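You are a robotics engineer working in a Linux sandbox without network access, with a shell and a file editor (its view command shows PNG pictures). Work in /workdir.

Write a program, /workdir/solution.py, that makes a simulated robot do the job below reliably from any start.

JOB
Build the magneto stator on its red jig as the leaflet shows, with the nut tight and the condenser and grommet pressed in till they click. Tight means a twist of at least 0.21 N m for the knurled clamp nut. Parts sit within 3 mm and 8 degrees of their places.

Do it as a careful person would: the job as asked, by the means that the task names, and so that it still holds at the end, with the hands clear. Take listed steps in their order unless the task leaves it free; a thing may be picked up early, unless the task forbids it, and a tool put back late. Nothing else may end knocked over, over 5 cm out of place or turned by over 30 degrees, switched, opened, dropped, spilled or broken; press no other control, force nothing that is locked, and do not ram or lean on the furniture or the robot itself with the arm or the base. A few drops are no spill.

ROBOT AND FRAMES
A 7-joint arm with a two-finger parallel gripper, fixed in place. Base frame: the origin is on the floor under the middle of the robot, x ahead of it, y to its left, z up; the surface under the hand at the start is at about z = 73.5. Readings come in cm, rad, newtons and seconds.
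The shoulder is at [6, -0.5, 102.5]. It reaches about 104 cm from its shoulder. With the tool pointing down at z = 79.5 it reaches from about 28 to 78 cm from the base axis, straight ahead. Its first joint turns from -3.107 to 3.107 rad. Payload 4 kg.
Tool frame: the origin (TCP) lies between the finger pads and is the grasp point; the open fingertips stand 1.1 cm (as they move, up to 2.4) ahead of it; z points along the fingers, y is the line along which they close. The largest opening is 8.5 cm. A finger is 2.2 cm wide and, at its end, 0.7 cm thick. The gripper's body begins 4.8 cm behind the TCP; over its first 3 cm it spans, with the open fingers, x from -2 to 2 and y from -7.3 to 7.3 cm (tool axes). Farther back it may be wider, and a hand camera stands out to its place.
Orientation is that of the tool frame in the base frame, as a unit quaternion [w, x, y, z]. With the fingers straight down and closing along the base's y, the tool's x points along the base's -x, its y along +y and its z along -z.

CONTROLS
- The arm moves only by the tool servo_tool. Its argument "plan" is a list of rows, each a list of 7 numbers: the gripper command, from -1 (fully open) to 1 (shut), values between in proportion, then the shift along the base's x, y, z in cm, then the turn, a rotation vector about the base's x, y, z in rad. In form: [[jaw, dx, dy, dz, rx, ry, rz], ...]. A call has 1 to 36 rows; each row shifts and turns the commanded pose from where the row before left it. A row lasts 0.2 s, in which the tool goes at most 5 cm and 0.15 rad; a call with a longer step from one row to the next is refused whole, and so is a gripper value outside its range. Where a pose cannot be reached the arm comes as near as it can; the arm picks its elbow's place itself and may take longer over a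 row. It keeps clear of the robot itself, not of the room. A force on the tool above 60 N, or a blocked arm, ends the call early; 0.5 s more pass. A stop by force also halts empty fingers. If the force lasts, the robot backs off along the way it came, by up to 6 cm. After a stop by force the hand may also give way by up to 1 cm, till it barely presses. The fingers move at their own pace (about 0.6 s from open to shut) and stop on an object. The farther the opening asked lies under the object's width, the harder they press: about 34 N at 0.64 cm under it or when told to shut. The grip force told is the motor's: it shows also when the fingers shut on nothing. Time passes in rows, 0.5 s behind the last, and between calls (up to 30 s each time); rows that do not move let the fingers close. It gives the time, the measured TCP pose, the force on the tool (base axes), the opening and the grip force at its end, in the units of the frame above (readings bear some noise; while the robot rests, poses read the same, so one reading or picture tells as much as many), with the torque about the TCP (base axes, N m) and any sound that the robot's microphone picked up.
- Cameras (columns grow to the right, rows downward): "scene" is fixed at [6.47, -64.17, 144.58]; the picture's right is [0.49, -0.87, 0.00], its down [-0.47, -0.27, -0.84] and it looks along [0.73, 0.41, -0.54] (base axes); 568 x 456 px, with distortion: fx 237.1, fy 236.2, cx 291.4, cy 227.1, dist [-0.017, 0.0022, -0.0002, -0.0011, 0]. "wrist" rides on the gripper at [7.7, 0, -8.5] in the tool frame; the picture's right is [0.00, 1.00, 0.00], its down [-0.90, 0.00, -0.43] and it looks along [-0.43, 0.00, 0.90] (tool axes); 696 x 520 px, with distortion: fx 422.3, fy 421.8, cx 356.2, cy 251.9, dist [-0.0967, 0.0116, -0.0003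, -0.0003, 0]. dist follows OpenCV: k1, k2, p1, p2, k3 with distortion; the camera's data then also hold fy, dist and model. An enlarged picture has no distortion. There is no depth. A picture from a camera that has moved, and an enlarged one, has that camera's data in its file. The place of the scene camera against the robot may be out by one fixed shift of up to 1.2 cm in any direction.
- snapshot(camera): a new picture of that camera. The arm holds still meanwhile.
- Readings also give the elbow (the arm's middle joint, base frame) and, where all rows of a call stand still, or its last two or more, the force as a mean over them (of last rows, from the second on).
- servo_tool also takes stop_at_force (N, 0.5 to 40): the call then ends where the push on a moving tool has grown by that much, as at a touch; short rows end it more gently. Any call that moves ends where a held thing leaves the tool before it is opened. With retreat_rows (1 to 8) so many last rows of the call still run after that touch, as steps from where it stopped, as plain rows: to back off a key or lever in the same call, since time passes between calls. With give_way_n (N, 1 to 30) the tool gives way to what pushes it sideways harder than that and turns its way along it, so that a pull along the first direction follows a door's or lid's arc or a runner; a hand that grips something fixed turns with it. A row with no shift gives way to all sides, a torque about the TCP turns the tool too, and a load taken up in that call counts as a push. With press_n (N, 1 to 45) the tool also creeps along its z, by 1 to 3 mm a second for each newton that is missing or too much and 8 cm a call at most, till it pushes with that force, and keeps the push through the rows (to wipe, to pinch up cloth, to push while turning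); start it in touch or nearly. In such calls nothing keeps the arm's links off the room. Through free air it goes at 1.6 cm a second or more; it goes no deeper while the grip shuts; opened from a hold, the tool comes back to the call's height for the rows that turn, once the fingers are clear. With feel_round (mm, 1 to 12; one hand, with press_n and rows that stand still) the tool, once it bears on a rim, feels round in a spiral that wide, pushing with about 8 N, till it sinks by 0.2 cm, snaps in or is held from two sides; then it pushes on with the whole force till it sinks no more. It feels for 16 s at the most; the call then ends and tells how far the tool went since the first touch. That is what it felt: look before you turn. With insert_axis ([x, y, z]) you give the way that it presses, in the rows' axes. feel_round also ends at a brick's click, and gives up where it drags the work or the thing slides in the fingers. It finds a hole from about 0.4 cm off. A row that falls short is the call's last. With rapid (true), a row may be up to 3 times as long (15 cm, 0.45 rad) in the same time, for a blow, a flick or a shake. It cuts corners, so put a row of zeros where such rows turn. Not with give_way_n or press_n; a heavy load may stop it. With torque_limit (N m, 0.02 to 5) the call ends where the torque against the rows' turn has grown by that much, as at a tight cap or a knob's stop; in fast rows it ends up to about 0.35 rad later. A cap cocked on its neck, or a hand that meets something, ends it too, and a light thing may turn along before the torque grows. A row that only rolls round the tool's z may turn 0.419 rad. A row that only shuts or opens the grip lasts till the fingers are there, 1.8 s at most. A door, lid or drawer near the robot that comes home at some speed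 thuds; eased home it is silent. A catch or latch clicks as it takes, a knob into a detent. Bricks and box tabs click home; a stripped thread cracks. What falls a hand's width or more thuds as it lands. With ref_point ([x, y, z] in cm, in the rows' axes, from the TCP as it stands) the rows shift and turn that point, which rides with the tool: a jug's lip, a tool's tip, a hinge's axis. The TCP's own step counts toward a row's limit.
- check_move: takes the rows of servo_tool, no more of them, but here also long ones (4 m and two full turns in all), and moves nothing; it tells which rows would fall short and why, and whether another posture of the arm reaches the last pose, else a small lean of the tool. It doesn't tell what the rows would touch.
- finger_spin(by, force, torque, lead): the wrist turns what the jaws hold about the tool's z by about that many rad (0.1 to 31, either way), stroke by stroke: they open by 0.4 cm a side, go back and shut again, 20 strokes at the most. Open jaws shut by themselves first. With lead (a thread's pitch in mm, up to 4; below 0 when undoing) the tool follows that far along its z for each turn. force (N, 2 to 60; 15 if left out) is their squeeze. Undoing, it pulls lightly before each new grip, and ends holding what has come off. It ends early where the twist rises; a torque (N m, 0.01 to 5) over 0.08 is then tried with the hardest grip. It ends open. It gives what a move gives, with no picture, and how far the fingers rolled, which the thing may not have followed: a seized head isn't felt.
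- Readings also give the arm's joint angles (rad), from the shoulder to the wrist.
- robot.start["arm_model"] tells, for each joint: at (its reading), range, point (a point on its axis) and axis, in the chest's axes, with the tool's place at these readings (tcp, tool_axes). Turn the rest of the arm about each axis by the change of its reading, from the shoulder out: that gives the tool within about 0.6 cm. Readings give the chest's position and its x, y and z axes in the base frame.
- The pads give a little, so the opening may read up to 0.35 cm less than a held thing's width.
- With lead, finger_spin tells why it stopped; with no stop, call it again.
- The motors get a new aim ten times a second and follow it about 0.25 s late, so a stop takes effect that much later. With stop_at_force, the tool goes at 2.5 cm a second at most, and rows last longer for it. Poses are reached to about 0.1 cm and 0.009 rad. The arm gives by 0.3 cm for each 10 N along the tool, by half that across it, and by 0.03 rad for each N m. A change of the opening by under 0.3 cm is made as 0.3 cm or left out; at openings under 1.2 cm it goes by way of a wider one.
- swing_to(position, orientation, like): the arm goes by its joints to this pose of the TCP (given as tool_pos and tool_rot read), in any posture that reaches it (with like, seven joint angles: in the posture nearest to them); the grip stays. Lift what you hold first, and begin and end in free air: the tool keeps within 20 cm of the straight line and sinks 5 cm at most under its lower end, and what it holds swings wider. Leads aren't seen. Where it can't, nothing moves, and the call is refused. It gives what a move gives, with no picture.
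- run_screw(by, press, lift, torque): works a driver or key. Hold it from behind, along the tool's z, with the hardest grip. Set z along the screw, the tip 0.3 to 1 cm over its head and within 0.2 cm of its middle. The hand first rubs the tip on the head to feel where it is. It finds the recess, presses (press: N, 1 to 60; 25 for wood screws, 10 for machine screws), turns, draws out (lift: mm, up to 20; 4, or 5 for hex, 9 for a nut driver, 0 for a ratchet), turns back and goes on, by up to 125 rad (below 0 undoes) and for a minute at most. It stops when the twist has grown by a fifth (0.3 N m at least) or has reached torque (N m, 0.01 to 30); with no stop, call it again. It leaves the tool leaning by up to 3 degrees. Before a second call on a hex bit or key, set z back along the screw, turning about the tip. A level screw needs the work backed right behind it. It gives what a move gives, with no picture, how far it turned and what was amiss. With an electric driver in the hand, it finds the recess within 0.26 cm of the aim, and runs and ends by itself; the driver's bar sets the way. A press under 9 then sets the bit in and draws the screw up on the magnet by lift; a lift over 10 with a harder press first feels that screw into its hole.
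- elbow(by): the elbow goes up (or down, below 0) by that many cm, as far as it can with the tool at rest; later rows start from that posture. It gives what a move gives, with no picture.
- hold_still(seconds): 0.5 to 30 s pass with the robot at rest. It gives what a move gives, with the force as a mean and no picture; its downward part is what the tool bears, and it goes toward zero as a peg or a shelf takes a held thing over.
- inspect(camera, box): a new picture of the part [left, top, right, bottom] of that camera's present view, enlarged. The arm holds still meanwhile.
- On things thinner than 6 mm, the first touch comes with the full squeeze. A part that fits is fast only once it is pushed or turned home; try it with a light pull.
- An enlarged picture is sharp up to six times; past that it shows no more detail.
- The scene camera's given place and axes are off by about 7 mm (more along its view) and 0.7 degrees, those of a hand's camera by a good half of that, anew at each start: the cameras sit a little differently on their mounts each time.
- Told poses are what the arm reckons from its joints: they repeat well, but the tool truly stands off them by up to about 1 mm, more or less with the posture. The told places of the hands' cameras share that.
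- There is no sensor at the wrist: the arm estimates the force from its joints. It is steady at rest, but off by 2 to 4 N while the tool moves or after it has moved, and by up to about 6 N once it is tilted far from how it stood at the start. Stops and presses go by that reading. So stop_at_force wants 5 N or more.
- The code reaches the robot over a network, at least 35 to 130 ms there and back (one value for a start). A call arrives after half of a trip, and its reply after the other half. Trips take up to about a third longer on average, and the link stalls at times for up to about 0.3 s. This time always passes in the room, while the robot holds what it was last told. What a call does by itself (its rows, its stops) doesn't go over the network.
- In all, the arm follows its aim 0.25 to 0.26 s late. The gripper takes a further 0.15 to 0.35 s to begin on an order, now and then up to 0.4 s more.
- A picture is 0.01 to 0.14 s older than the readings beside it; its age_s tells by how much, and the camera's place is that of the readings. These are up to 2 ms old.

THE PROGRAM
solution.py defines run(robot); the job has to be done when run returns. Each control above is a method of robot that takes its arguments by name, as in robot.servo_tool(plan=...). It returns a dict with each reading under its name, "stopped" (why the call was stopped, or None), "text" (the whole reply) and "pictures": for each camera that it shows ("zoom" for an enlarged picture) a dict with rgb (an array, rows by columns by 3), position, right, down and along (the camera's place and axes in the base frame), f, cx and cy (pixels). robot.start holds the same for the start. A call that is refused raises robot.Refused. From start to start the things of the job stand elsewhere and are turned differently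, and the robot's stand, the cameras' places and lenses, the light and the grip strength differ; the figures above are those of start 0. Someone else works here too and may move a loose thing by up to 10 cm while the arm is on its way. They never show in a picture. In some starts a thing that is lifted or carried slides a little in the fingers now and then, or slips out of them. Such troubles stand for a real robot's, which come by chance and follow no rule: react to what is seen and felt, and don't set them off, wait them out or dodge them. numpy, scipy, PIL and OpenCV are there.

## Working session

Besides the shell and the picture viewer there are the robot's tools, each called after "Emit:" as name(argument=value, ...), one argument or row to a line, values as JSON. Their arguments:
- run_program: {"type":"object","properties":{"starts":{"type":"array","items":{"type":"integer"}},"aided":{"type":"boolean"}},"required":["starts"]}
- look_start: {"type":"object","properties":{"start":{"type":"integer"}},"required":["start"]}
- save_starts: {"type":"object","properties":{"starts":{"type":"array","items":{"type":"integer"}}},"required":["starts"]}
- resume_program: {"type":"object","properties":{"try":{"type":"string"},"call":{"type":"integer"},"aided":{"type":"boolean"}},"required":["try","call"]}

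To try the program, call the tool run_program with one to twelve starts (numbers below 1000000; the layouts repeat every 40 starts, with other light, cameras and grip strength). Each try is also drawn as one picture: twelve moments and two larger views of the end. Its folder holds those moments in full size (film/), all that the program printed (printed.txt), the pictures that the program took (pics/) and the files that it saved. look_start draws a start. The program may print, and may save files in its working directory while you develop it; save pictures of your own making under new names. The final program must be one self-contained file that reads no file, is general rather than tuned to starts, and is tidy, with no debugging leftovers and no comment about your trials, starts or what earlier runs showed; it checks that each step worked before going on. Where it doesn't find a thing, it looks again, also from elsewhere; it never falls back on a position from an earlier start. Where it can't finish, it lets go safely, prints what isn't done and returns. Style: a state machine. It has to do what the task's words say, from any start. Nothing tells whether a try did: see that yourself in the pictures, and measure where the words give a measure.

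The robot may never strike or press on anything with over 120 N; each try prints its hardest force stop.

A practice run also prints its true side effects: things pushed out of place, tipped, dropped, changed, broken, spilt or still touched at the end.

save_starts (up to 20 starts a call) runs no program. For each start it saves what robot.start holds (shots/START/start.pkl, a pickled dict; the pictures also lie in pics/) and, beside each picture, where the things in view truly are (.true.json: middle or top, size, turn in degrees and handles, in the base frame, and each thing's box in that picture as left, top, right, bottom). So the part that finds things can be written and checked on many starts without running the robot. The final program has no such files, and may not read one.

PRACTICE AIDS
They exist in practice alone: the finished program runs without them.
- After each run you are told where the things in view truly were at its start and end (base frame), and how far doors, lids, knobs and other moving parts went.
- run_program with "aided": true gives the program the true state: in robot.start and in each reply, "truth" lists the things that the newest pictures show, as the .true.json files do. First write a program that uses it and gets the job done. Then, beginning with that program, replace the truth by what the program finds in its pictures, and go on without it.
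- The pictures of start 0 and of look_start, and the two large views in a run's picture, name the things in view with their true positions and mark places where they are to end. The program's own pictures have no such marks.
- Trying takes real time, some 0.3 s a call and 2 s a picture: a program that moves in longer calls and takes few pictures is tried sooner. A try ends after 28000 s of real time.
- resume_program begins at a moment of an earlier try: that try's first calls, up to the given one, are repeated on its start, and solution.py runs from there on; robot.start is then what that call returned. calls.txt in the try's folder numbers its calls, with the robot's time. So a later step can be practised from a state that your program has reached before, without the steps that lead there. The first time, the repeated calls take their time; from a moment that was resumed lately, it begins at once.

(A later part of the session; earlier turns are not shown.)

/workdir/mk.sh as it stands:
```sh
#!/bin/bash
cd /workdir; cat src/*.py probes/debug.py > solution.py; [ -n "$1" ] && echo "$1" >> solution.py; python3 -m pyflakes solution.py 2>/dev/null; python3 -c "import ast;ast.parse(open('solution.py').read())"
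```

```bash
cd /workdir && cat src/50_find.py
```

```text
# ---------------------------------------------------------------- finding loose parts

# A colour is (warmth, tint, light): log ratios red to blue, green to both, and brightness, each
# counted from the board's. Each stuff has a line through the colours it takes on in light and
# shade, and a spread round that line.
COLOURS = {
    'board': ([(0, 0, 0.25), (0, 0, -0.1), (-0.02, 0, -0.45), (0, 0, -0.9)], (0.045, 0.016, 0.15)),
    'table': ([(-0.76, -0.04, 0.05), (-0.74, -0.04, -0.35), (-0.68, -0.03, -0.9)], (0.055, 0.02, 0.15)),
    'beech': ([(0.1, -0.07, 0.05), (0.2, -0.07, -0.4), (0.35, -0.06, -1.0)], (0.1, 0.03, 0.2)),
    'alu': ([(-0.46, -0.05, 0.65), (-0.46, -0.05, 0.25), (-0.35, -0.04, 0)], (0.05, 0.02, 0.15)),
    'iron': ([(-0.5, -0.06, 0.2), (-0.5, -0.06, -0.3), (-0.3, -0.04, -0.9)], (0.07, 0.02, 0.2)),
    'steel': ([(-0.45, -0.05, 0.8), (-0.45, -0.05, 0.2), (-0.38, -0.04, -0.6)], (0.12, 0.025, 0.2)),
    'white': ([(-0.42, -0.04, 0.7), (-0.38, -0.04, 0.4), (-0.32, -0.03, -0.1)], (0.09, 0.025, 0.15)),
    'black': ([(-0.45, -0.05, -0.5), (-0.42, -0.05, -1.0), (-0.35, -0.05, -1.7)], (0.16, 0.035, 0.2)),
    'red': ([(0.25, -0.3, 0), (0.45, -0.35, -0.5), (0.5, -0.35, -1.1)], (0.2, 0.08, 0.25)),
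    'copper': ([(0.1, -0.11, 0.2), (0.6, -0.15, -0.4), (0.6, -0.14, -1.2)], (0.3, 0.04, 0.25)),
    'blue': ([(-1.35, -0.1, 0.1), (-1.45, -0.11, -0.3), (-1.2, -0.11, -1.1)], (0.15, 0.04, 0.2)),
    'green': ([(-0.62, 0.45, 0.1), (-0.66, 0.57, -0.3), (-0.5, 0.45, -1.1)], (0.1, 0.1, 0.2)),
    'yellow': ([(0.7, 0.32, 0.25), (0.9, 0.38, -0.1), (1.15, 0.45, -0.9)], (0.2, 0.08, 0.2)),
    'brass': ([(-0.2, 0.1, 0.7), (0.45, 0.2, 0.3), (0.55, 0.2, -0.3), (0.7, 0.25, -1.0)], (0.25, 0.07, 0.25))}
COLOURS['chrome'] = COLOURS['steel']
STUFFS, METALS = list(COLOURS), ('alu', 'iron', 'steel')
# The most that a wrong colour counts against each stuff: chrome mirrors what lies round it.
DOUBTS = np.float32([0.5 if stuff == 'chrome' else 3 for stuff in STUFFS])
SHADES = [np.arange(-2.0, 1.9, 0.035), np.arange(-0.6, 0.9, 0.022), np.arange(-2.2, 1.1, 0.12)]


def colour_table():
    """Log odds of each stuff, against any odd colour, for each shade."""
    table = []
    for line, spread in COLOURS.values():
        knots = np.linspace(0, len(line) - 1, 10)
        bells = [np.exp(-0.5 * ((axis - np.interp(knots, range(len(line)), values)[:, None]) / s) ** 2) / s
                 for axis, values, s in zip(SHADES, np.transpose(line), spread)]
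        table.append(np.log1p(np.einsum('ka,kb,kc->abc', *bells).ravel() / 4).astype(np.float16))
    return np.array(table)


ODDS = colour_table()
PART_ODDS = ODDS[STUFFS.index('alu'):].max(0)


class Evidence:
    """A view's colours, at half size, weighed against the things known to be in it."""

    def __init__(self, view, board_colour):
        self.view = view
        rgb = cv2.GaussianBlur(view.rgb.astype(np.float32), (0, 0), 1.2)[::2, ::2]
        r, g, b = np.moveaxis(np.log(rgb + 8) - np.log(board_colour + 8), 2, 0)
        colour = np.stack([r - b, g - (r + b) / 2, (r + g + b) / 3], -1)
        colour[rgb.min(2) > 245] = COLOURS['white'][0][0]
        at = [np.round((c - axis[0]) / (axis[1] - axis[0])).astype(int)
              for c, axis in zip(np.moveaxis(colour, 2, 0), SHADES)]
        self.shade = np.ravel_multi_index(at, [len(axis) for axis in SHADES], mode='clip').astype(np.int32)
        self.known = np.maximum(self.odds('board'), self.odds('table'))
        self.open = np.pad(np.ones(np.subtract(self.shade.shape, 2), bool), 1)
        self.dismissed, self.lines = np.zeros_like(self.open), None

    def odds(self, stuff):
        return ODDS[STUFFS.index(stuff)][self.shade].astype(np.float32)

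    def outline(self, pts, grow):
        """The pixels covered by the hull of these points, grown by that many cm."""
        mask = np.zeros(self.shade.shape, np.uint8)
        hull = cv2.convexHull(np.clip(self.view.pixels(pts) * 4, -1e5, 1e5).astype(np.int32))
        cv2.fillConvexPoly(mask, hull, 1, shift=3)
        cv2.polylines(mask, [hull], True, 1, int(np.clip(grow * self.view.scale(pts.mean(0)), 1, 40)), shift=3)
        return mask > 0

    def cover(self, model, pose):
        """Notes that this thing hides whatever there is to find in its pixels."""
        for loft in model.lofts:
            verts = apply(pose, loft.verts.reshape(-1, 3))
            if model is CLUTTER:
                verts[:, 2] = verts[:, 2].min()
            self.open &= ~self.outline(verts, 0.2)

    def explain(self, model, pose, strictly=False):
        """Notes that this thing accounts for its pixels: for all, or strictly for those of its colours."""
        for loft in model.lofts:
            mask = self.outline(apply(pose, loft.verts.reshape(-1, 3)), 0.2)
            if mask.any():
                odds = self.odds(loft.stuff)
                if not strictly:
                    odds = np.maximum(odds, np.maximum(PART_ODDS[self.shade] - 0.3, 2))
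                elif loft.stuff in METALS:
                    odds = np.max([self.odds(stuff) for stuff in METALS], 0)
                self.known[mask] = (odds if loft is PLATE.model.lofts[0] else np.maximum(self.known, odds))[mask]

    def trace(self, solids):
        """Maps the edges that these things lack, by strength and doubled angle: metal on metal shows only so."""
        view, scale = self.view, self.view.scale(solids[0][1][:3, 3])
        dv, du = np.gradient(np.log(view.smooth + 20), axis=(0, 1))
        lines = ((dv - 1j * du) ** 2).sum(2)[::2, ::2]
        strange = np.uint8(self.open)
        for model, pose in solids:
            pts = apply(pose, model.pts[model.seen_edges(apply(inv(pose), view.eye))])
            for u, v in view.pixels(pts[view.clear(pts, solids, -0.1)]) / 2:
                cv2.circle(strange, (round(u), round(v)), int(0.06 * scale + 1), 0, -1)
            for loft in model.lofts:
                if loft.radius < 3 and loft.stuff not in ('alu', 'iron'):
                    strange[self.outline(apply(pose, loft.verts.reshape(-1, 3)), 0.2)] = 0
        self.lines = gaussian_filter(strange * lines / (abs(lines) + 0.003), 0.06 * scale) * 0.06 * scale

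    def line_scores(self, model, turns, middles):
        """How much of the model's edges lies on the traced ones, for each of many poses."""
        if self.lines is None:
            return np.zeros(len(turns))
        some = slice(None, None, len(model.pts) // 150 + 1)
        back = turns.transpose(0, 2, 1)
        world = (model.pts[some] - model.middle) @ back + middles[:, None]
        toward = np.einsum('kij,kj->ki', back, self.view.eye - middles)
        left, right = toward @ model.left[some].T > 0, toward @ model.right[some].T > 0
        uv = self.view.pixels(world)
        run = (self.view.pixels(world + model.along[some] * model.length[some, None] @ back) - uv) @ (1, 1j)
        lines = self.lines.ravel()[self.places(uv)] * np.conj(run) ** 2 / (abs(run) + 1e-6)
        shown = (left != right) | (left & model.sharp[some])
        return (lines.real * shown).sum(1) * some.step / self.view.scale(middles[0])

    def dismiss(self, blob):
        self.dismissed[(blob[:, 1] // 2).astype(int), (blob[:, 0] // 2).astype(int)] = True

    def places(self, uv):
        rows, columns = self.shade.shape
        return (np.clip(uv[..., 1] / 2 + 0.5, 0, rows - 1).astype(np.int32) * columns +
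                np.clip(uv[..., 0] / 2 + 0.5, 0, columns - 1).astype(np.int32))

    def gain(self, stuffs, uv):
        """How much better than the known things the numbered stuffs account for those pixels."""
        at = self.places(uv)
        odds = ODDS.ravel()[stuffs * ODDS.shape[1] + self.shade.ravel()[at]]
        least = -DOUBTS[stuffs] * (1 if self.lines is None else odds < 1.5)
        return np.clip(odds - self.known.ravel()[at], least, 4) * self.open.ravel()[at]

    def blobs(self):
        """The pixels of each patch that the known things don't account for."""
        odd = self.known < np.maximum(PART_ODDS[self.shade] - 0.5, 1.2)
        size = int(0.13 * self.view.scale(self.view.ground(self.view.size / 2, self.view.eye[2] - 28))) + 1
        if self.lines is not None:
            odd |= cv2.dilate(np.uint8(abs(self.lines) > 0.55), np.ones((2 * size, 2 * size))) > 0
        odd = (odd & self.open & ~self.dismissed).astype(np.uint8)
        odd = cv2.morphologyEx(odd, cv2.MORPH_OPEN, np.ones((size, size)))
        count, label = cv2.connectedComponents(cv2.morphologyEx(odd, cv2.MORPH_CLOSE, np.ones((size, size))))
        return [np.argwhere(label == k)[:, ::-1] * 2.0 for k in range(1, count)]


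class Relief:
    """The height of the topmost surface at each place round the jig, in cells of 1 mm.

    Where the room under the plate is to count, a second relief gives the floor of that cellar.
    """

    def __init__(self, jig, solids, cellar=None):
        self.corner, self.cellar = jig[:2, 3] - 60, cellar
        self.table = jig[2, 3] + TABLE_Z
        self.maps = {0: np.full((1200, 1200), self.table, np.float32)}
        for model, pose in solids:
            for loft in model.lofts:
                self.add(loft, pose)
                if model is FIXTURES and loft is model.lofts[0]:
                    for hole in (jig @ RACK_HOLES)[:, :3, 3]:
                        cv2.circle(self.maps[0], tuple(map(int, self.cell(hole))), 4, hole[2], -1)

    def cell(self, pts):
        return np.clip((pts[..., :2] - self.corner) * 10 + 0.5, 0, 1199).astype(np.int32)

    def add(self, loft, pose):
        verts = apply(pose, loft.verts.reshape(-1, 3))
        low, high = self.cell(verts).min(0), self.cell(verts).max(0) + 1
        patch = self.maps[0][low[1]:high[1], low[0]:high[0]]
        mask = np.zeros(patch.shape, np.uint8)
        hull = cv2.convexHull((((verts[:, :2] - self.corner) * 10 - low) * 8).astype(np.int32))
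        cv2.fillConvexPoly(mask, hull, 1, shift=3)
        x, y = (self.corner[k] + np.arange(low[k], high[k]) / 10 for k in (0, 1))
        top = np.full(patch.shape, verts[:, 2].max())
        for normal in loft.normals @ pose[:3, :3].T:
            if 0.2 < normal[2] < 0.99999:
                plane = (verts @ normal).max() - normal[0] * x - normal[1] * y[:, None]
                top = np.minimum(top, plane / normal[2])
        np.maximum(patch, top * mask, out=patch)

    def at(self, pts, grow=0.0):
        """The greatest height within grow of each point."""
        if grow not in self.maps:
            size = (2 * round(grow * 10) + 1,) * 2
            shape = cv2.getStructuringElement(cv2.MORPH_ELLIPSE if grow < 1 else cv2.MORPH_RECT, size)
            self.maps[grow] = cv2.dilate(self.maps[0], shape)
        cell = self.cell(pts)
        return self.maps[grow][cell[..., 1], cell[..., 0]]

    def room(self, pts, grow=0.0):
        """How high each set of points keeps above everything."""
        z = pts[..., 2]
        room = z - self.at(pts, grow)
        if self.cellar:
            room = np.maximum(room, np.minimum(z - self.cellar.at(pts, grow), self.table - TABLE_Z - grow - z))
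        return room.min(-1)

    def level_round(self, point, radius):
        ring = np.mgrid[-1:1:25j, -1:1:25j].reshape(2, -1).T
        return np.ptp(self.at(point[:2] + ring[norm(ring) <= 1] * radius)) < 0.1


class Finder:
    """Tells which part shows in a patch of some views, and how it lies."""

    def __init__(self, evidence, relief, others, kinds):
        self.evidence, self.relief, self.others, self.kinds = evidence, relief, others, kinds
        self.views = [e.view for e in evidence]
        self.rng = np.random.default_rng(0)

    def colour_scores(self, model, turns, spots):
        """Sets the model down with each turn at each spot; returns its middles and their scores."""
        pts, normals, areas, lofts = model.skin
        stuffs = np.array([STUFFS.index(loft.stuff) for loft in model.lofts])[lofts]
        back = turns.transpose(0, 2, 1).astype(np.float32)
        world = (pts - model.middle).astype(np.float32) @ back
        world[..., :2] += spots[:, None]
        middles = np.c_[spots, (self.relief.at(world) - world[..., 2]).max(1)]
        world[..., 2] += middles[:, 2:]
        scores = 0
        for evidence in self.evidence:
            toward = np.einsum('kij,kj->ki', back, unit(evidence.view.eye - middles))
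            shown = np.maximum(toward @ normals.T, 0) * areas
            scores = scores + (evidence.gain(stuffs, evidence.view.pixels(world)) * shown).sum(1)
            scores += 2 * evidence.line_scores(model, turns, middles)
        return middles, scores

    def swarm(self, model, spots, down=None):
        """The pose that suits the colours best: lying with that axis down, or in any way."""
        count = 300 if down is not None else 900
        turns = Rotation.from_rotvec(self.rng.uniform(-PI, PI, (count, 1)) * EZ)
        if down is None:
            turns = Rotation.from_quat(self.rng.standard_normal((count, 4)))
            if model.radius > 4:
                turns = Rotation.from_rotvec(turns.as_rotvec() * (0.1, 0.1, 1.2))
        else:
            turns = turns * Rotation.from_rotvec(turn_between(down, -EZ))
        spots = spots[self.rng.integers(len(spots), size=count)]
        free = EZ if down is not None else np.array([1, 1, 1]) * min(1, 2 / model.radius)
        for size in (1, 0.7, 0.45, 0.3, 0.18, 0.1, 0):
            middles, scores = self.colour_scores(model, turns.as_matrix(), spots)
            best = np.argsort(-scores)[:int(3 + count * size / 12)]
            pick = np.r_[best, best[self.rng.integers(len(best), size=count // 2)]]
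            noise = self.rng.standard_normal((len(pick), 5)) * size
            noise[:len(best)] = 0
            turns = Rotation.from_rotvec(noise[:, :3] * free * 0.4) * turns[pick]
            spots = spots[pick] + noise[:, 3:] * (0.2 + 0.12 * model.radius)
        return frame(middles[best[0]], turns[0].as_rotvec()) @ frame(-model.middle), scores[best[0]]

    def colour_score(self, model, pose):
        """The area, in the mean of the views, times the log odds that the model gains there."""
        stuffs = np.array([STUFFS.index(loft.stuff) for loft in model.lofts])
        middle, back, total = apply(pose, model.middle), inv(pose), 0
        grid = np.mgrid[-1:1:48j, -1:1:48j].reshape(2, -1).T * model.radius * 1.15
        for evidence in self.evidence:
            view = evidence.view
            uv = view.pixels(middle) + grid * view.scale(middle)
            depth, lofts = model.cast(apply(back, view.eye), view.rays(uv) @ back[:3, :3].T)
            met = np.isfinite(depth)
            total += evidence.gain(stuffs[lofts[met]], uv[met]).sum() * (model.radius * 2.3 / 47) ** 2
            total += evidence.line_scores(model, pose[None, :3, :3], middle[None])[0]
        return total / len(self.evidence)

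    def turn_plate(self, pose):
        """The plate's pose, turned so that its coloured dots lie on the pictures'."""
        turns = [pose @ rot_z(a) for a in np.arange(0, 2 * PI, 0.03)]
        votes = 0
        for dot in PLATE.model.lofts[-2:]:
            pts = np.array([apply(T, (dot.verts[0, ::4] + dot.middle) / 2) for T in turns])
            for e in self.evidence:
                votes += np.maximum(e.gain(STUFFS.index(dot.stuff), e.view.pixels(pts)), 0).sum(1)
        return turns[np.convolve(np.tile(votes, 3), np.hanning(7), 'same')[len(turns):-len(turns)].argmax()]

    def polish(self, kind, pose):
        """The part drawn onto the edges, with its score and the share of its edges that show."""
        model = kind.model
        fit = Fit(self.views, model, pose, 0.35 * max(1, model.radius / 3), self.others)
        if kind is PLATE:
            fit = Fit(self.views, model, self.turn_plate(fit.pose), 0.4, self.others)
        part = Part(kind, fit.pose)
        floating = abs(self.relief.room(apply(fit.pose, model.skin[0])))
        askew = norm(turn_between(-fit.pose[2, :3], kind.rest_near(-fit.pose[2, :3])[0]))
        level = self.relief.level_round(part.middle, model.radius)
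        part.support = fit.support
        part.score = self.colour_score(model, fit.pose) + fit.seen * (fit.support - 0.45) / len(self.views)
        part.score -= min(askew / 0.15, 1) * (2 if level else 0.7) + np.clip(5 * floating - 1, 0, 2)
        return part

    def other_ways(self, part):
        """The poses in which the part could lie on its spot, those whose edges show best."""
        model, options = part.kind.model, []
        slides = np.c_[np.mgrid[-0.3:0.31:0.1, -0.3:0.31:0.1, -0.1:0.11:0.1].reshape(3, -1).T, np.zeros((147, 3))]
        for down in [axis for axis, _ in part.kind.rests] + [LEANING] * part.kind.is_round:
            for spin in SPINS[:1 if part.kind.is_round and abs(down[2]) == 1 else None]:
                pose = frame(part.middle) @ spin @ frame(turn=turn_between(down, -EZ)) @ frame(-model.middle)
                pose = moved(pose, -EZ * self.relief.room(apply(pose, model.skin[0])))
                steps = slides @ carried(frame(turn=turn_of(pose))).T
                sights = [(Edges(v, model, pose, 0.45 * v.scale(part.middle), ()), v) for v in self.views]
                votes = sum(e.votes(steps, 0.06 * v.scale(part.middle) + 0.5) / (e.weight.sum() + 1) for e, v in sights)
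                options.append((votes.max(), stepped(pose, steps[votes.argmax()])))
        return [pose for _, pose in sorted(options, key=lambda option: -option[0])[:4]]

    def lay_flat(self, part):
        """Sets a part that lies nearly flat squarely on its surface, if its edges bear that out."""
        model = part.kind.model
        down = part.pose[:3, :3] @ part.kind.rest_near(-part.pose[2, :3])[0]
        if norm(turn_between(down, -EZ)) < 0.14 / max(1, model.radius / 2):
            pose = turned(part.pose, turn_between(down, -EZ), part.middle)
            low = apply(pose, model.corners)
            low = low[low[:, 2] < low[:, 2].min() + 0.02]
            drop = np.percentile(low[:, 2] - self.relief.at(low), 20)
            pose = moved(pose, -EZ * drop * (abs(drop) < 0.5))
            held = trust(pose, frame(part.middle), (0.15, 0.15, 0.005), (0.001, 0.001, 0.05))
            fit = Fit(self.views, model, pose, 0.25, self.others, held)
            if fit.support > part.support - 0.25:
                part.pose = fit.pose

    def suspects(self, evidence, blob, area):
        """The kinds whose colours and size would suit a good part of the patch."""
        odds = ODDS[:, evidence.shade[(blob[:, 1] // 2).astype(int), (blob[:, 0] // 2).astype(int)]]
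        likely = (odds > 1.5) & (odds > odds.max(0) - 2.5)
        likely[STUFFS.index('chrome')] |= likely[STUFFS.index('red')]
        shares = [likely[STUFFS.index(kind.body.stuff)].mean() for kind in self.kinds]
        return [kind for kind, share in zip(self.kinds, shares)
                if share > 0.06 and share * area > (0.3 if kind.is_wide else 0.08) * kind.model.radius ** 2]

    def identify(self, evidence, blob, level):
        """The part that shows in this patch of one of the views, with the kinds it might also be."""
        view = evidence.view
        uv = blob[self.rng.integers(len(blob), size=200)]
        uv += (blob.mean(0) - uv) * self.rng.random((200, 1))
        under = self.relief.at(view.ground(uv, level))
        spots = view.ground(uv, under[:, None] + self.rng.uniform(0.3, 1.4, (200, 1)))
        area = len(blob) * (2 / view.scale(spots.mean(0))) ** 2
        free = [None] * (1 if self.relief.level_round(spots.mean(0), 2.5) else 2)
        guesses = [(kind, *self.swarm(kind.model, spots[:, :2], down))
                   for kind in self.suspects(evidence, blob, area)
                   for down in [axis for axis, _ in kind.rests] + free]
        guesses.sort(key=lambda guess: -guess[2])
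        parts = [self.polish(kind, pose) for kind, pose, score in guesses[:8] if score > 0.5 * guesses[0][2]]
        if not parts:
            return None
        best = max(parts, key=lambda part: part.score)
        if best.kind in (NUT, PEG, TERMINAL, PICKUP, GROMMET, CONDENSER):
            for turn in HALF_TURNS[:1 if best.kind.is_round else 2]:
                parts.append(self.polish(best.kind, best.pose @ turned(np.eye(4), turn, best.kind.body.middle)))
        best = max(parts, key=lambda part: part.score)
        if not best.kind.is_wide and best.support < 0.8 and best.score > best.kind.model.radius ** 2:
            parts += [self.polish(best.kind, pose) for pose in self.other_ways(best)]
            parts += [self.polish(part.kind, part.pose) for part in sorted(parts, key=lambda part: -part.score)[:3]]
        best = max(parts, key=lambda part: part.score)
        best.rivals, best.views = {guess[0] for guess in guesses}, len(self.views)
        return best


class Bench:
    """What is known of the bench: the fixed things, the seats and the loose parts."""

    def __init__(self, jig, views):
        self.jig = Part(Kind('jig', JIG, [], []), jig)
        self.seats, self.loose, self.lumps = leaflet_steps(self.jig), [], []
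        self.leaflet = jig @ shift(19, -1, TABLE_Z)
        rack = Seat(Kind('rack', FIXTURES, [], []), self.jig, shift(), 0)
        self.rack = [Seat(PEG, rack, at, 1.25, 0.7, tilt=MOST_TILT) for at in RACK_HOLES]
        pts = apply(jig, [(x, y, BOARD_Z) for x in range(-10, 14) for y in range(-10, 11)
                          if max(abs(x), abs(y)) > 7])
        self.colour = np.median(np.vstack([
            sample(v.rgb, v.pixels(pts)[None])[0][v.clear(pts, [self.jig.solid, *v.fingers()], 0.3)]
            for v in views]), 0)

    def find_leaflet(self, views):
        held = trust(self.leaflet, self.leaflet, (1, 1.5, 0.01), (0.001, 0.001, 0.03))
        fits = [Fit(views, LEAFLET, self.leaflet @ shift(0, y), 2.0, held=held) for y in (-5, -2.5, 0, 2.5, 5)]
        self.leaflet = max(fits, key=lambda fit: fit.support).pose

    def stopovers(self, kind):
        """The free holes of the rack, in which a peg can be stood up to be gripped anew."""
        return [hole for hole in self.rack if hole.kind is kind
                and all(norm(part.middle - hole.middle) > 1.5 for part in self.loose)]

    def standing(self, but=None):
        """The (model, pose) pairs of the board and all that is built on it."""
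        parts = [self.jig] + [seat for seat in self.seats if seat.filled]
        return [(BOARD, self.jig.pose), (FIXTURES, self.jig.pose)] + [p.solid for p in parts if p is not but]

    def lacks(self, kind):
        """How many more parts of the kind are needed than have been found."""
        return (sum(seat.kind is kind and not seat.filled for seat in self.seats) -
                sum(part.kind is kind for part in self.loose))

    def aloft(self, point):
        """Whether the point lies above the plate, once that is on the jig."""
        x, y, z = apply(inv(self.jig.pose), point)
        return self.seats[0].filled and z > 0 and math.hypot(x, y) < RIM + 1

    def way_out(self, part):
        """The level shift that would bring the part out from under the plate."""
        centre = self.jig.pose[:3, 3]
        out = unit((part.middle - centre) * (1, 1, 0))
        under = RIM + 0.2 - ((apply(part.pose, part.kind.model.corners) - centre) @ out).min()
        return out * max(under, 0) * (self.seats[0].filled and part.middle[2] < centre[2])

    def relief(self, but=None):
        """The heights of everything that the hand has to keep clear of."""
        jig, standing = self.jig.pose, self.standing()
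        rest = [part.solid for part in self.loose + self.lumps if part is not but]
        rest += [(CLUTTER, jig), (LEAFLET_STAND, self.leaflet)]
        cellar = Relief(jig, standing[:3] + rest) if but and self.way_out(but).any() else None
        relief = Relief(jig, standing + rest, cellar)
        if but and but.kind.is_wide:
            for loft in but.kind.model.lofts:
                if loft is not but.kind.body:
                    relief.add(loft, but.pose)
        return relief

    def evidence(self, view):
        """The view's colours, without what the leaflet, the clutter and the fingers hide."""
        evidence = Evidence(view, self.colour)
        for solid in [(LEAFLET, self.leaflet), (CLUTTER, self.jig.pose), *view.fingers()]:
            evidence.cover(*solid)
        return evidence

    def study(self, views, point, radius, afresh=True):
        """Finds the loose parts that lie on the bench within the radius round the point; returns them."""
        def near(places):
            x, y, _ = np.moveaxis(apply(inv(self.leaflet), places), -1, 0)
            return (norm((places - point)[..., :2]) < radius) & ((x < 1) | (abs(y) > 23))

        def elsewhere(parts):
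            return [part for part in parts if not near(part.middle) or self.aloft(part.middle)]

        self.loose, self.lumps = elsewhere(self.loose) if afresh else self.loose, elsewhere(self.lumps)
        evidence, standing = [self.evidence(view) for view in views], self.standing()
        loose, level, found = [part.solid for part in self.loose], self.jig.pose[2, 3] + BOARD_Z + 0.5, []
        for e in evidence:
            for solid in [self.jig.solid, *loose]:
                e.explain(*solid)
            e.explain(*standing[1], strictly=True)
            for solid in standing[3:]:
                e.cover(*solid)
        finder = Finder(evidence, Relief(self.jig.pose, standing[:3]), standing[1:] + loose, KINDS)
        for e in evidence:
            for _ in range(20):
                blobs = [(blob, e.view.ground(blob, level)) for blob in e.blobs()]
                blobs = [blob for blob, at in blobs if near(at).mean() > 0.25
                         and len(blob) * (2 / e.view.scale(at.mean(0))) ** 2 > 0.45]
                if not blobs:
                    break
                blob = max(blobs, key=len)
                part = finder.identify(e, blob, level)
                if part and part.support > 0.5 and part.score > 2 * part.kind.model.radius ** 2:
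                    finder.lay_flat(part)
                    self.loose = [p for p in self.loose if not part.takes_in(p.middle)] + [part]
                    found.append(part)
                    finder.others = finder.others + [part.solid]
                    for other in evidence:
                        other.explain(*part.solid)
                else:
                    e.dismiss(blob)
                    if part and part.score > 3:
                        self.lumps.append(part)
        return found

    def study_stator(self, views):
        """Finds a missing part that lies loose on top of the stator; returns it in a list."""
        self.loose = [part for part in self.loose if not self.aloft(part.middle)]
        evidence, standing, jig = [self.evidence(view) for view in views], self.standing(), self.jig.pose
        for e in evidence:
            for solid in standing[1:]:
                e.explain(*solid, strictly=True)
            e.open &= e.outline(apply(jig, ROOM_ALOFT), 0)
            for part in self.loose:
                e.explain(*part.solid)
            e.trace(standing[2:])
        finder = Finder(evidence, Relief(jig, standing), standing[1:], [k for k in KINDS if self.lacks(k) > 0])
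        parts = [finder.identify(e, blob, jig[2, 3] + 1.5)
                 for e in evidence for blob in sorted(e.blobs(), key=len)[-5:]]
        parts = [part for part in parts if part and self.aloft(part.middle)
                 and part.support > 0.6 and part.score > 2.5 * part.kind.model.radius ** 2]
        found = sorted(parts, key=lambda part: part.score)[-1:]
        for part in found:
            finder.lay_flat(part)
        self.loose += found
        return found

    def seated(self, views, seat):
        """The part as it shows in its seat or on the way into it, or None."""
        model, others = seat.kind.model, self.standing(seat)[2:]
        along = abs(seat.own_way)
        best = None
        for short in np.arange(0, seat.run, 0.5):
            pose = moved(seat.pose, -seat.way * short)
            held = trust(pose, pose @ frame(model.middle), 0.05 + 0.2 * along, (0.025, 0.025, 0.03))
            fit = Fit(views, model, pose, 0.4, others, held)
            best = fit if best is None or fit.support > best.support + 0.05 else best
            if best.support > 0.8:
                break
        part = Part(seat.kind, best.pose)
        fits = seat.aside(part) < 0.25 and part.miss(seat.pose)[1] < 0.12 and seat.short(part) > -0.3
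        return part if fits and best.support > 0.55 else None

    def refit(self, views, carrier, others):
        """Draws a part that carries seats onto the views. Once clamped, the core takes all along."""
        model, pose, others = carrier.kind.model, carrier.pose, others + self.standing(carrier)[2:]
        swing = 0.003 if carrier is self.jig else 0.015
        fit = Fit(views, model, pose, 0.3, others, trust(pose, pose, (0.06, 0.06, 0.01), (0.001, 0.001, swing)))
        if fit.support < 0.85:
            far = Fit(views, model, pose, 0.9, others, trust(pose, pose, (0.3, 0.3, 0.01), (0.001, 0.001, 4 * swing)))
            fit = far if far.support > fit.support + 0.1 else fit
        if fit.seen > 8 * len(views) and fit.support > 0.5:
            if carrier.kind is CORE and any(seat.locked for seat in self.seats):
                self.jig.pose = fit.pose @ inv(carrier.at)
            else:
                carrier.pose = fit.pose
```

```bash
cd /workdir && cat q2.py q6.py | head -80; cat probes/debug.py
```

```text
"""q2.py kind run... : replay the locate steps for that kind"""
from rs import *
import re
for r in sys.argv[2:]:
    R=Run(r); L=open(f'runs/{r}/log.txt').read().split('\n'); cnt=0
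    for i,l in enumerate(L):
        m=re.match(r'\s*([\d.]+) LOCATE (.*?)\s+p(\d+)',l)
        if m and m.group(2).startswith(sys.argv[1]):
            t,n=float(m.group(1)),int(m.group(3)); old=next(x for x in L[i:] if 'study' in x)
            B,arm,S=R.at(t); p=S['part']; rad=p.kind.model.radius+3
            f=B.study([R.view(n+1),R.view(n+2)],p.middle,rad-1)
            print(r,t,'p%d'%(n+1),'; '.join(desc(B,x) for x in f),' <<',old.split('study')[1][:110]); cnt+=1
            if cnt>3: break
"""q6.py run... : replay all locate/search steps; print those whose result differs from the log"""
from rs import *
import re
for r in sys.argv[1:]:
    R=Run(r); L=open(f'runs/{r}/log.txt').read().split('\n'); cnt=0; t0=time.time()
    for i,l in enumerate(L):
        m=re.match(r'\s*([\d.]+) LOCATE (.*?)\s+p(\d+)',l)
        if m:
            t,n=float(m.group(1)),int(m.group(3)); old=next(x for x in L[i:] if 'study' in x).split('study')[1]
            B,arm,S=R.at(t); p=S['part']; rad=p.kind.model.radius+3
            f=B.study([R.view(n+1),R.view(n+2)],p.middle,rad-1); cnt+=1
            O=[(a.strip(),np.array(b.split(),float),float(c)) for a,b,c in re.findall(r'([a-z ]+) \[([^\]]*)\] t(\d+)',old)]
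            def same(x,o):
                tl=np.degrees(np.arccos(np.clip(x.pose[2,2],-1,1)))
                return x.kind.name==o[0] and norm(apply(inv(B.jig.pose),x.middle)-o[1])<0.25 and (abs(tl-o[2])<12 or x.kind in COILS or x.kind is WASHER)
            if len(f)!=len(O) or not all(any(same(x,o) for o in O) for x in f):
                print(r,t,'p%d'%(n+1),'; '.join(desc(B,x) for x in f),' <<',old[:150])
    print(r,cnt,'%.0fs'%(time.time()-t0))


# ======== development harness (not part of the final program)
import os, time, re, pickle, traceback
np.set_printoptions(suppress=True, precision=2, linewidth=200)
_START = int(re.findall(r'start(\d+)', os.getcwd())[-1]) if re.findall(r'start(\d+)', os.getcwd()) else -1
_LOG = open('log.txt', 'w', buffering=1)
_T = dict(t=0.0, n=0, pic=0, calls=0, t0=time.time(), job=None)
def log(*a):
    _T['lines'] = _T.get('lines', 0) + 1
    if _T['lines'] > 12000: raise RuntimeError('log cap')
    print('%6.1f' % _T['t'], *a, file=_LOG)
def _jig(p):
    j = _T['job']
    return apply(inv(j.bench.jig.pose), p) if j and j.bench else np.asarray(p)
_KEYS = set()
class _Robot:
    def __init__(s, r): s.r, s.start, s.Refused = r, r.start, r.Refused
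    def __getattr__(s, name):
        def call(**k):
            _T['calls'] += 1
            r = getattr(s.r, name)(**k)
            if name in ('inspect', 'snapshot'): return r
            _T['t'] = r.get('time_s', _T['t'])
            o = {a: (np.round(b, 2) if a == 'insert_axis' else b) for a, b in k.items() if a != 'plan'}
            tx = r['text']
            extra = ' | '.join(l for l in tx.split('\n') if l.strip() and not re.match(r'(time_s|tool_pos|tool_rot|contact_force|moment|grip_width|finger_force|joint angles|elbow|chest)', l))
            if 'tool_pos' in r:
                log('    #%d %s %d' % (_T['calls'], name[:6], len(k.get('plan', []))), o or '', _jig(r['tool_pos']), 'F', np.round(r['contact_force'], 0), 'w', r['grip_width'], 'e%.0f' % r['elbow'][2], 'q7 %.1f' % r['joint angles'][6], extra[:420])
            return r
        return call
_fit0 = Fit.__init__
def _fit(self, views, model, pose, reach, others=(), held=None):
    import sys
    who = sys._getframe(1).f_code.co_name
    _fit0(self, views, model, pose, reach, others, held)
    if who in ('polish', 'calibrate', '<listcomp>', 'find_leaflet', 'lay_flat', '<genexpr>'): return
    _T['n'] += 1
    a, b = apply(pose, model.middle), apply(self.pose, model.middle)
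    R = views[0].tool[:3, :3] if who == 'refit_grip' else np.eye(3)
    log('   fit%d %s sup %.2f seen %.0f' % (_T['n'], who, self.support, self.seen), 'shift', (b - a) @ R, 'turn', np.degrees(turn_of(self.pose @ inv(pose)) @ R).round(1))
    ims = []
    for v, e, sc in zip(views, self.edges, self.scores):
        im = (255 * (v.rgb[..., ::-1] / 255.) ** 0.8).astype(np.uint8).copy()
        for (u, w), s in zip(e.uv, sc): cv2.circle(im, (int(u * 8), int(w * 8)), 9, (0, 255, 0) if s > .15 else (0, 0, 255), -1, cv2.LINE_AA, 3)
        cv2.putText(im, '%d %s' % (_T['n'], who), (5, 25), 0, 0.9, (0, 255, 255), 2); ims.append(cv2.resize(im, (696, 520)))
    os.makedirs('fit', exist_ok=True); cv2.imwrite('fit/%03d.jpg' % _T['n'], np.hstack(ims[:2]))
Fit.__init__ = _fit
def _desc(p): return '%s %s t%.0f s%.0f/%.2f' % (p.kind.name, _jig(p.middle).round(1), np.degrees(np.arccos(np.clip(p.pose[2, 2], -1, 1))), getattr(p, 'score', 0), getattr(p, 'support', 0))
_study0 = Bench.study
def _study(self, views, point, radius, *a, **k):
    r = _study0(self, views, point, radius, *a, **k)
    if r or len(views) > 1: log('   study', '; '.join(_desc(p) for p in r))
    return r
Bench.study = _study
_stu1 = Bench.study_stator
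def _stu(self, views):
    r = _stu1(self, views); log('   study stator', '; '.join(_desc(p) for p in r)); return r
Bench.study_stator = _stu
_pick0 = Planner.pick
def _pick(self, part, seat, *a, **k):
    r = _pick0(self, part, seat, *a, **k)
    if r and 'least' not in k:
        g = r[0]; pin = [q for q in part.kind.pinches if q[1] == g.width][0]; o = apply(inv(g.at), pin[0][:3, 3]); T = part.pose @ g.at
        log('   plan w%.2f tilt%.0f cam%s u%.2f d%.2f play%.2f' % (g.width, np.degrees(tilt_of(T)), 'hi' if T[2, 0] > 0 else 'lo', o[0], tip(g.width) - o[2], r[1]))
    return r
Planner.pick = _pick
_cl0 = Planner.clutch
def _cl(self, part, *a):
    r = _cl0(self, part, *a); log('   clutch', r and ('w%.2f tilt%.0f' % (r[0].width, np.degrees(tilt_of(part.pose @ r[0].at))), r[0].at[:3, 1])); return r
Planner.clutch = _cl
def _wrap(name):
    f = getattr(Job, name)
    def g(self):
        log(name.upper(), self.seat.kind.name if self.seat else '', self.trouble if name in ('recover', 'give_up') else '', 'p%d' % _T['pic'], '(real %.0f cpu %.0f)' % (time.time() - _T['t0'], time.process_time()) if name == 'next_seat' else '')
        _dump()
        if _T['t'] > _CAP: raise RuntimeError('time cap')
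        try:
            return f(self)
        except (ValueError, cv2.error):
            log('Error', traceback.format_exc()); raise
    g.__name__ = name
    setattr(Job, name, g)
for _n, _f in list(vars(Job).items()):
    if callable(_f) and _f.__code__.co_argcount == 1 and _n not in ('run', 'held', 'check_hold', 'holds', 'withdraw', 'enter', 'click_home'): _wrap(_n)
_snap0 = Eyes.snap
def _snap(self, *a, **k):
    v = _snap0(self, *a, **k); _T['pic'] += 1
    j = _T['job']; _VIEWS.append((_T['pic'], _T['t'], v.pose, v.tool, v.width))
    return v
_VIEWS = []
Eyes.snap = _snap
def _dump():
    j = _T['job']
    if j.bench:
        B = j.bench
        _STATES.append(dict(t=_T['t'], pic=_T['pic'], jig=B.jig.pose, leaflet=B.leaflet, colour=B.colour, mount=j.eyes.mount, loose=[(p.kind.name, p.pose) for p in B.loose], lumps=[(p.kind.name, p.pose) for p in B.lumps],
            seats=[(s.kind.name, s.at, s.filled) for s in B.seats], seat=B.seats.index(j.seat) if j.seat in B.seats else None, part=j.part and (j.part.kind.name, j.part.pose), grip=j.grip and (j.grip.kind.name, j.grip.at, j.grip.width), tool=j.arm.pose, roll=j.arm.roll))
        pickle.dump(dict(states=_STATES, views=_VIEWS), open('state.pkl', 'wb'))
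_STATES = []
_SKIP = {}
_ns = Job.next_seat
def _next(self):
    if not hasattr(self, 'cut'):
        self.cut = True; log('   loose', Counter(p.kind.name for p in self.bench.loose), 'lumps', [_desc(p) for p in self.bench.lumps])
        self.bench.seats = [s for k, s in enumerate(self.bench.seats) if k not in _SKIP.get(_START, ())]
    return _ns(self)
Job.next_seat = _next
def run(robot):
    job = _T['job'] = Job(_Robot(robot))
    try:
        job.run()
    except Exception as e:
        log(traceback.format_exc()); print(repr(e)[:150])
    print('filled', sum(s.filled for s in job.bench.seats) if job.bench else 0, 'sim %.0f real %.0f cpu %.0f' % (_T['t'], time.time() - _T['t0'], time.process_time()))
_DROPS = 0
_fol0 = Arm.follow
def _fol(self, poses, **o):
    import sys
    j = _T['job']
    if _DROPS and j and j.grip and j.target is j.seat and sys._getframe(2).f_code.co_name == 'carry':
        rng = _T.setdefault('rng', np.random.default_rng(_START))
        if 'drops' not in _T:
            S = j.bench.seats
            _T['drops'] = [S[k] for k in rng.choice(np.arange(2, len(S)), _DROPS, replace=False)]
        near = [k for k, T in enumerate(poses) if norm(_jig(j.grip.part(T).middle)[:2]) < 8]
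        if j.seat in _T['drops'] and near:
            _T['drops'].remove(j.seat)
            _fol0(self, poses[:rng.choice(near) + 1])
            log('DROP', j.seat.kind.name, _jig(j.held().middle), 'p%d' % _T['pic'])
            self.grip(j.grip.width + 1.2); self.grip(0)
            raise Setback('test drop')
    return _fol0(self, poses, **o)
Arm.follow = _fol
_att0 = Job.attempt
def _att(self, what, most):
    return _att0(self, what, min(most, 3) if _DROPS and what == 'searching everywhere' else most)
Job.attempt = _att
_gu0 = Job.give_up
def _gu(self):
    _gu0(self)
    if _DROPS and self.seat and self.seat.kind not in (PLATE, CORE) and _T['t'] < _CAP:
        self.bench.seats.remove(self.seat); self.grip = None
        return self.next_seat
Job.give_up = _gu
_CAP = 2500
```

```bash
cd /workdir && timeout 500 python3 q6.py 025_start32 2>&1 | tail -8; ./mk.sh "_DROPS=5; _CAP=4200"; tail -2 solution.py
```

```text
025_start32 474.7 p54   <<  blue coil [-0.   6.4  1.4] t0 s22/0.97
025_start32 774.0 p100   <<  copper coil [ 5.5 -3.2  1.4] t0 s20/0.87
025_start32 31 35s
_CAP = 2500
_DROPS=5; _CAP=4200
```

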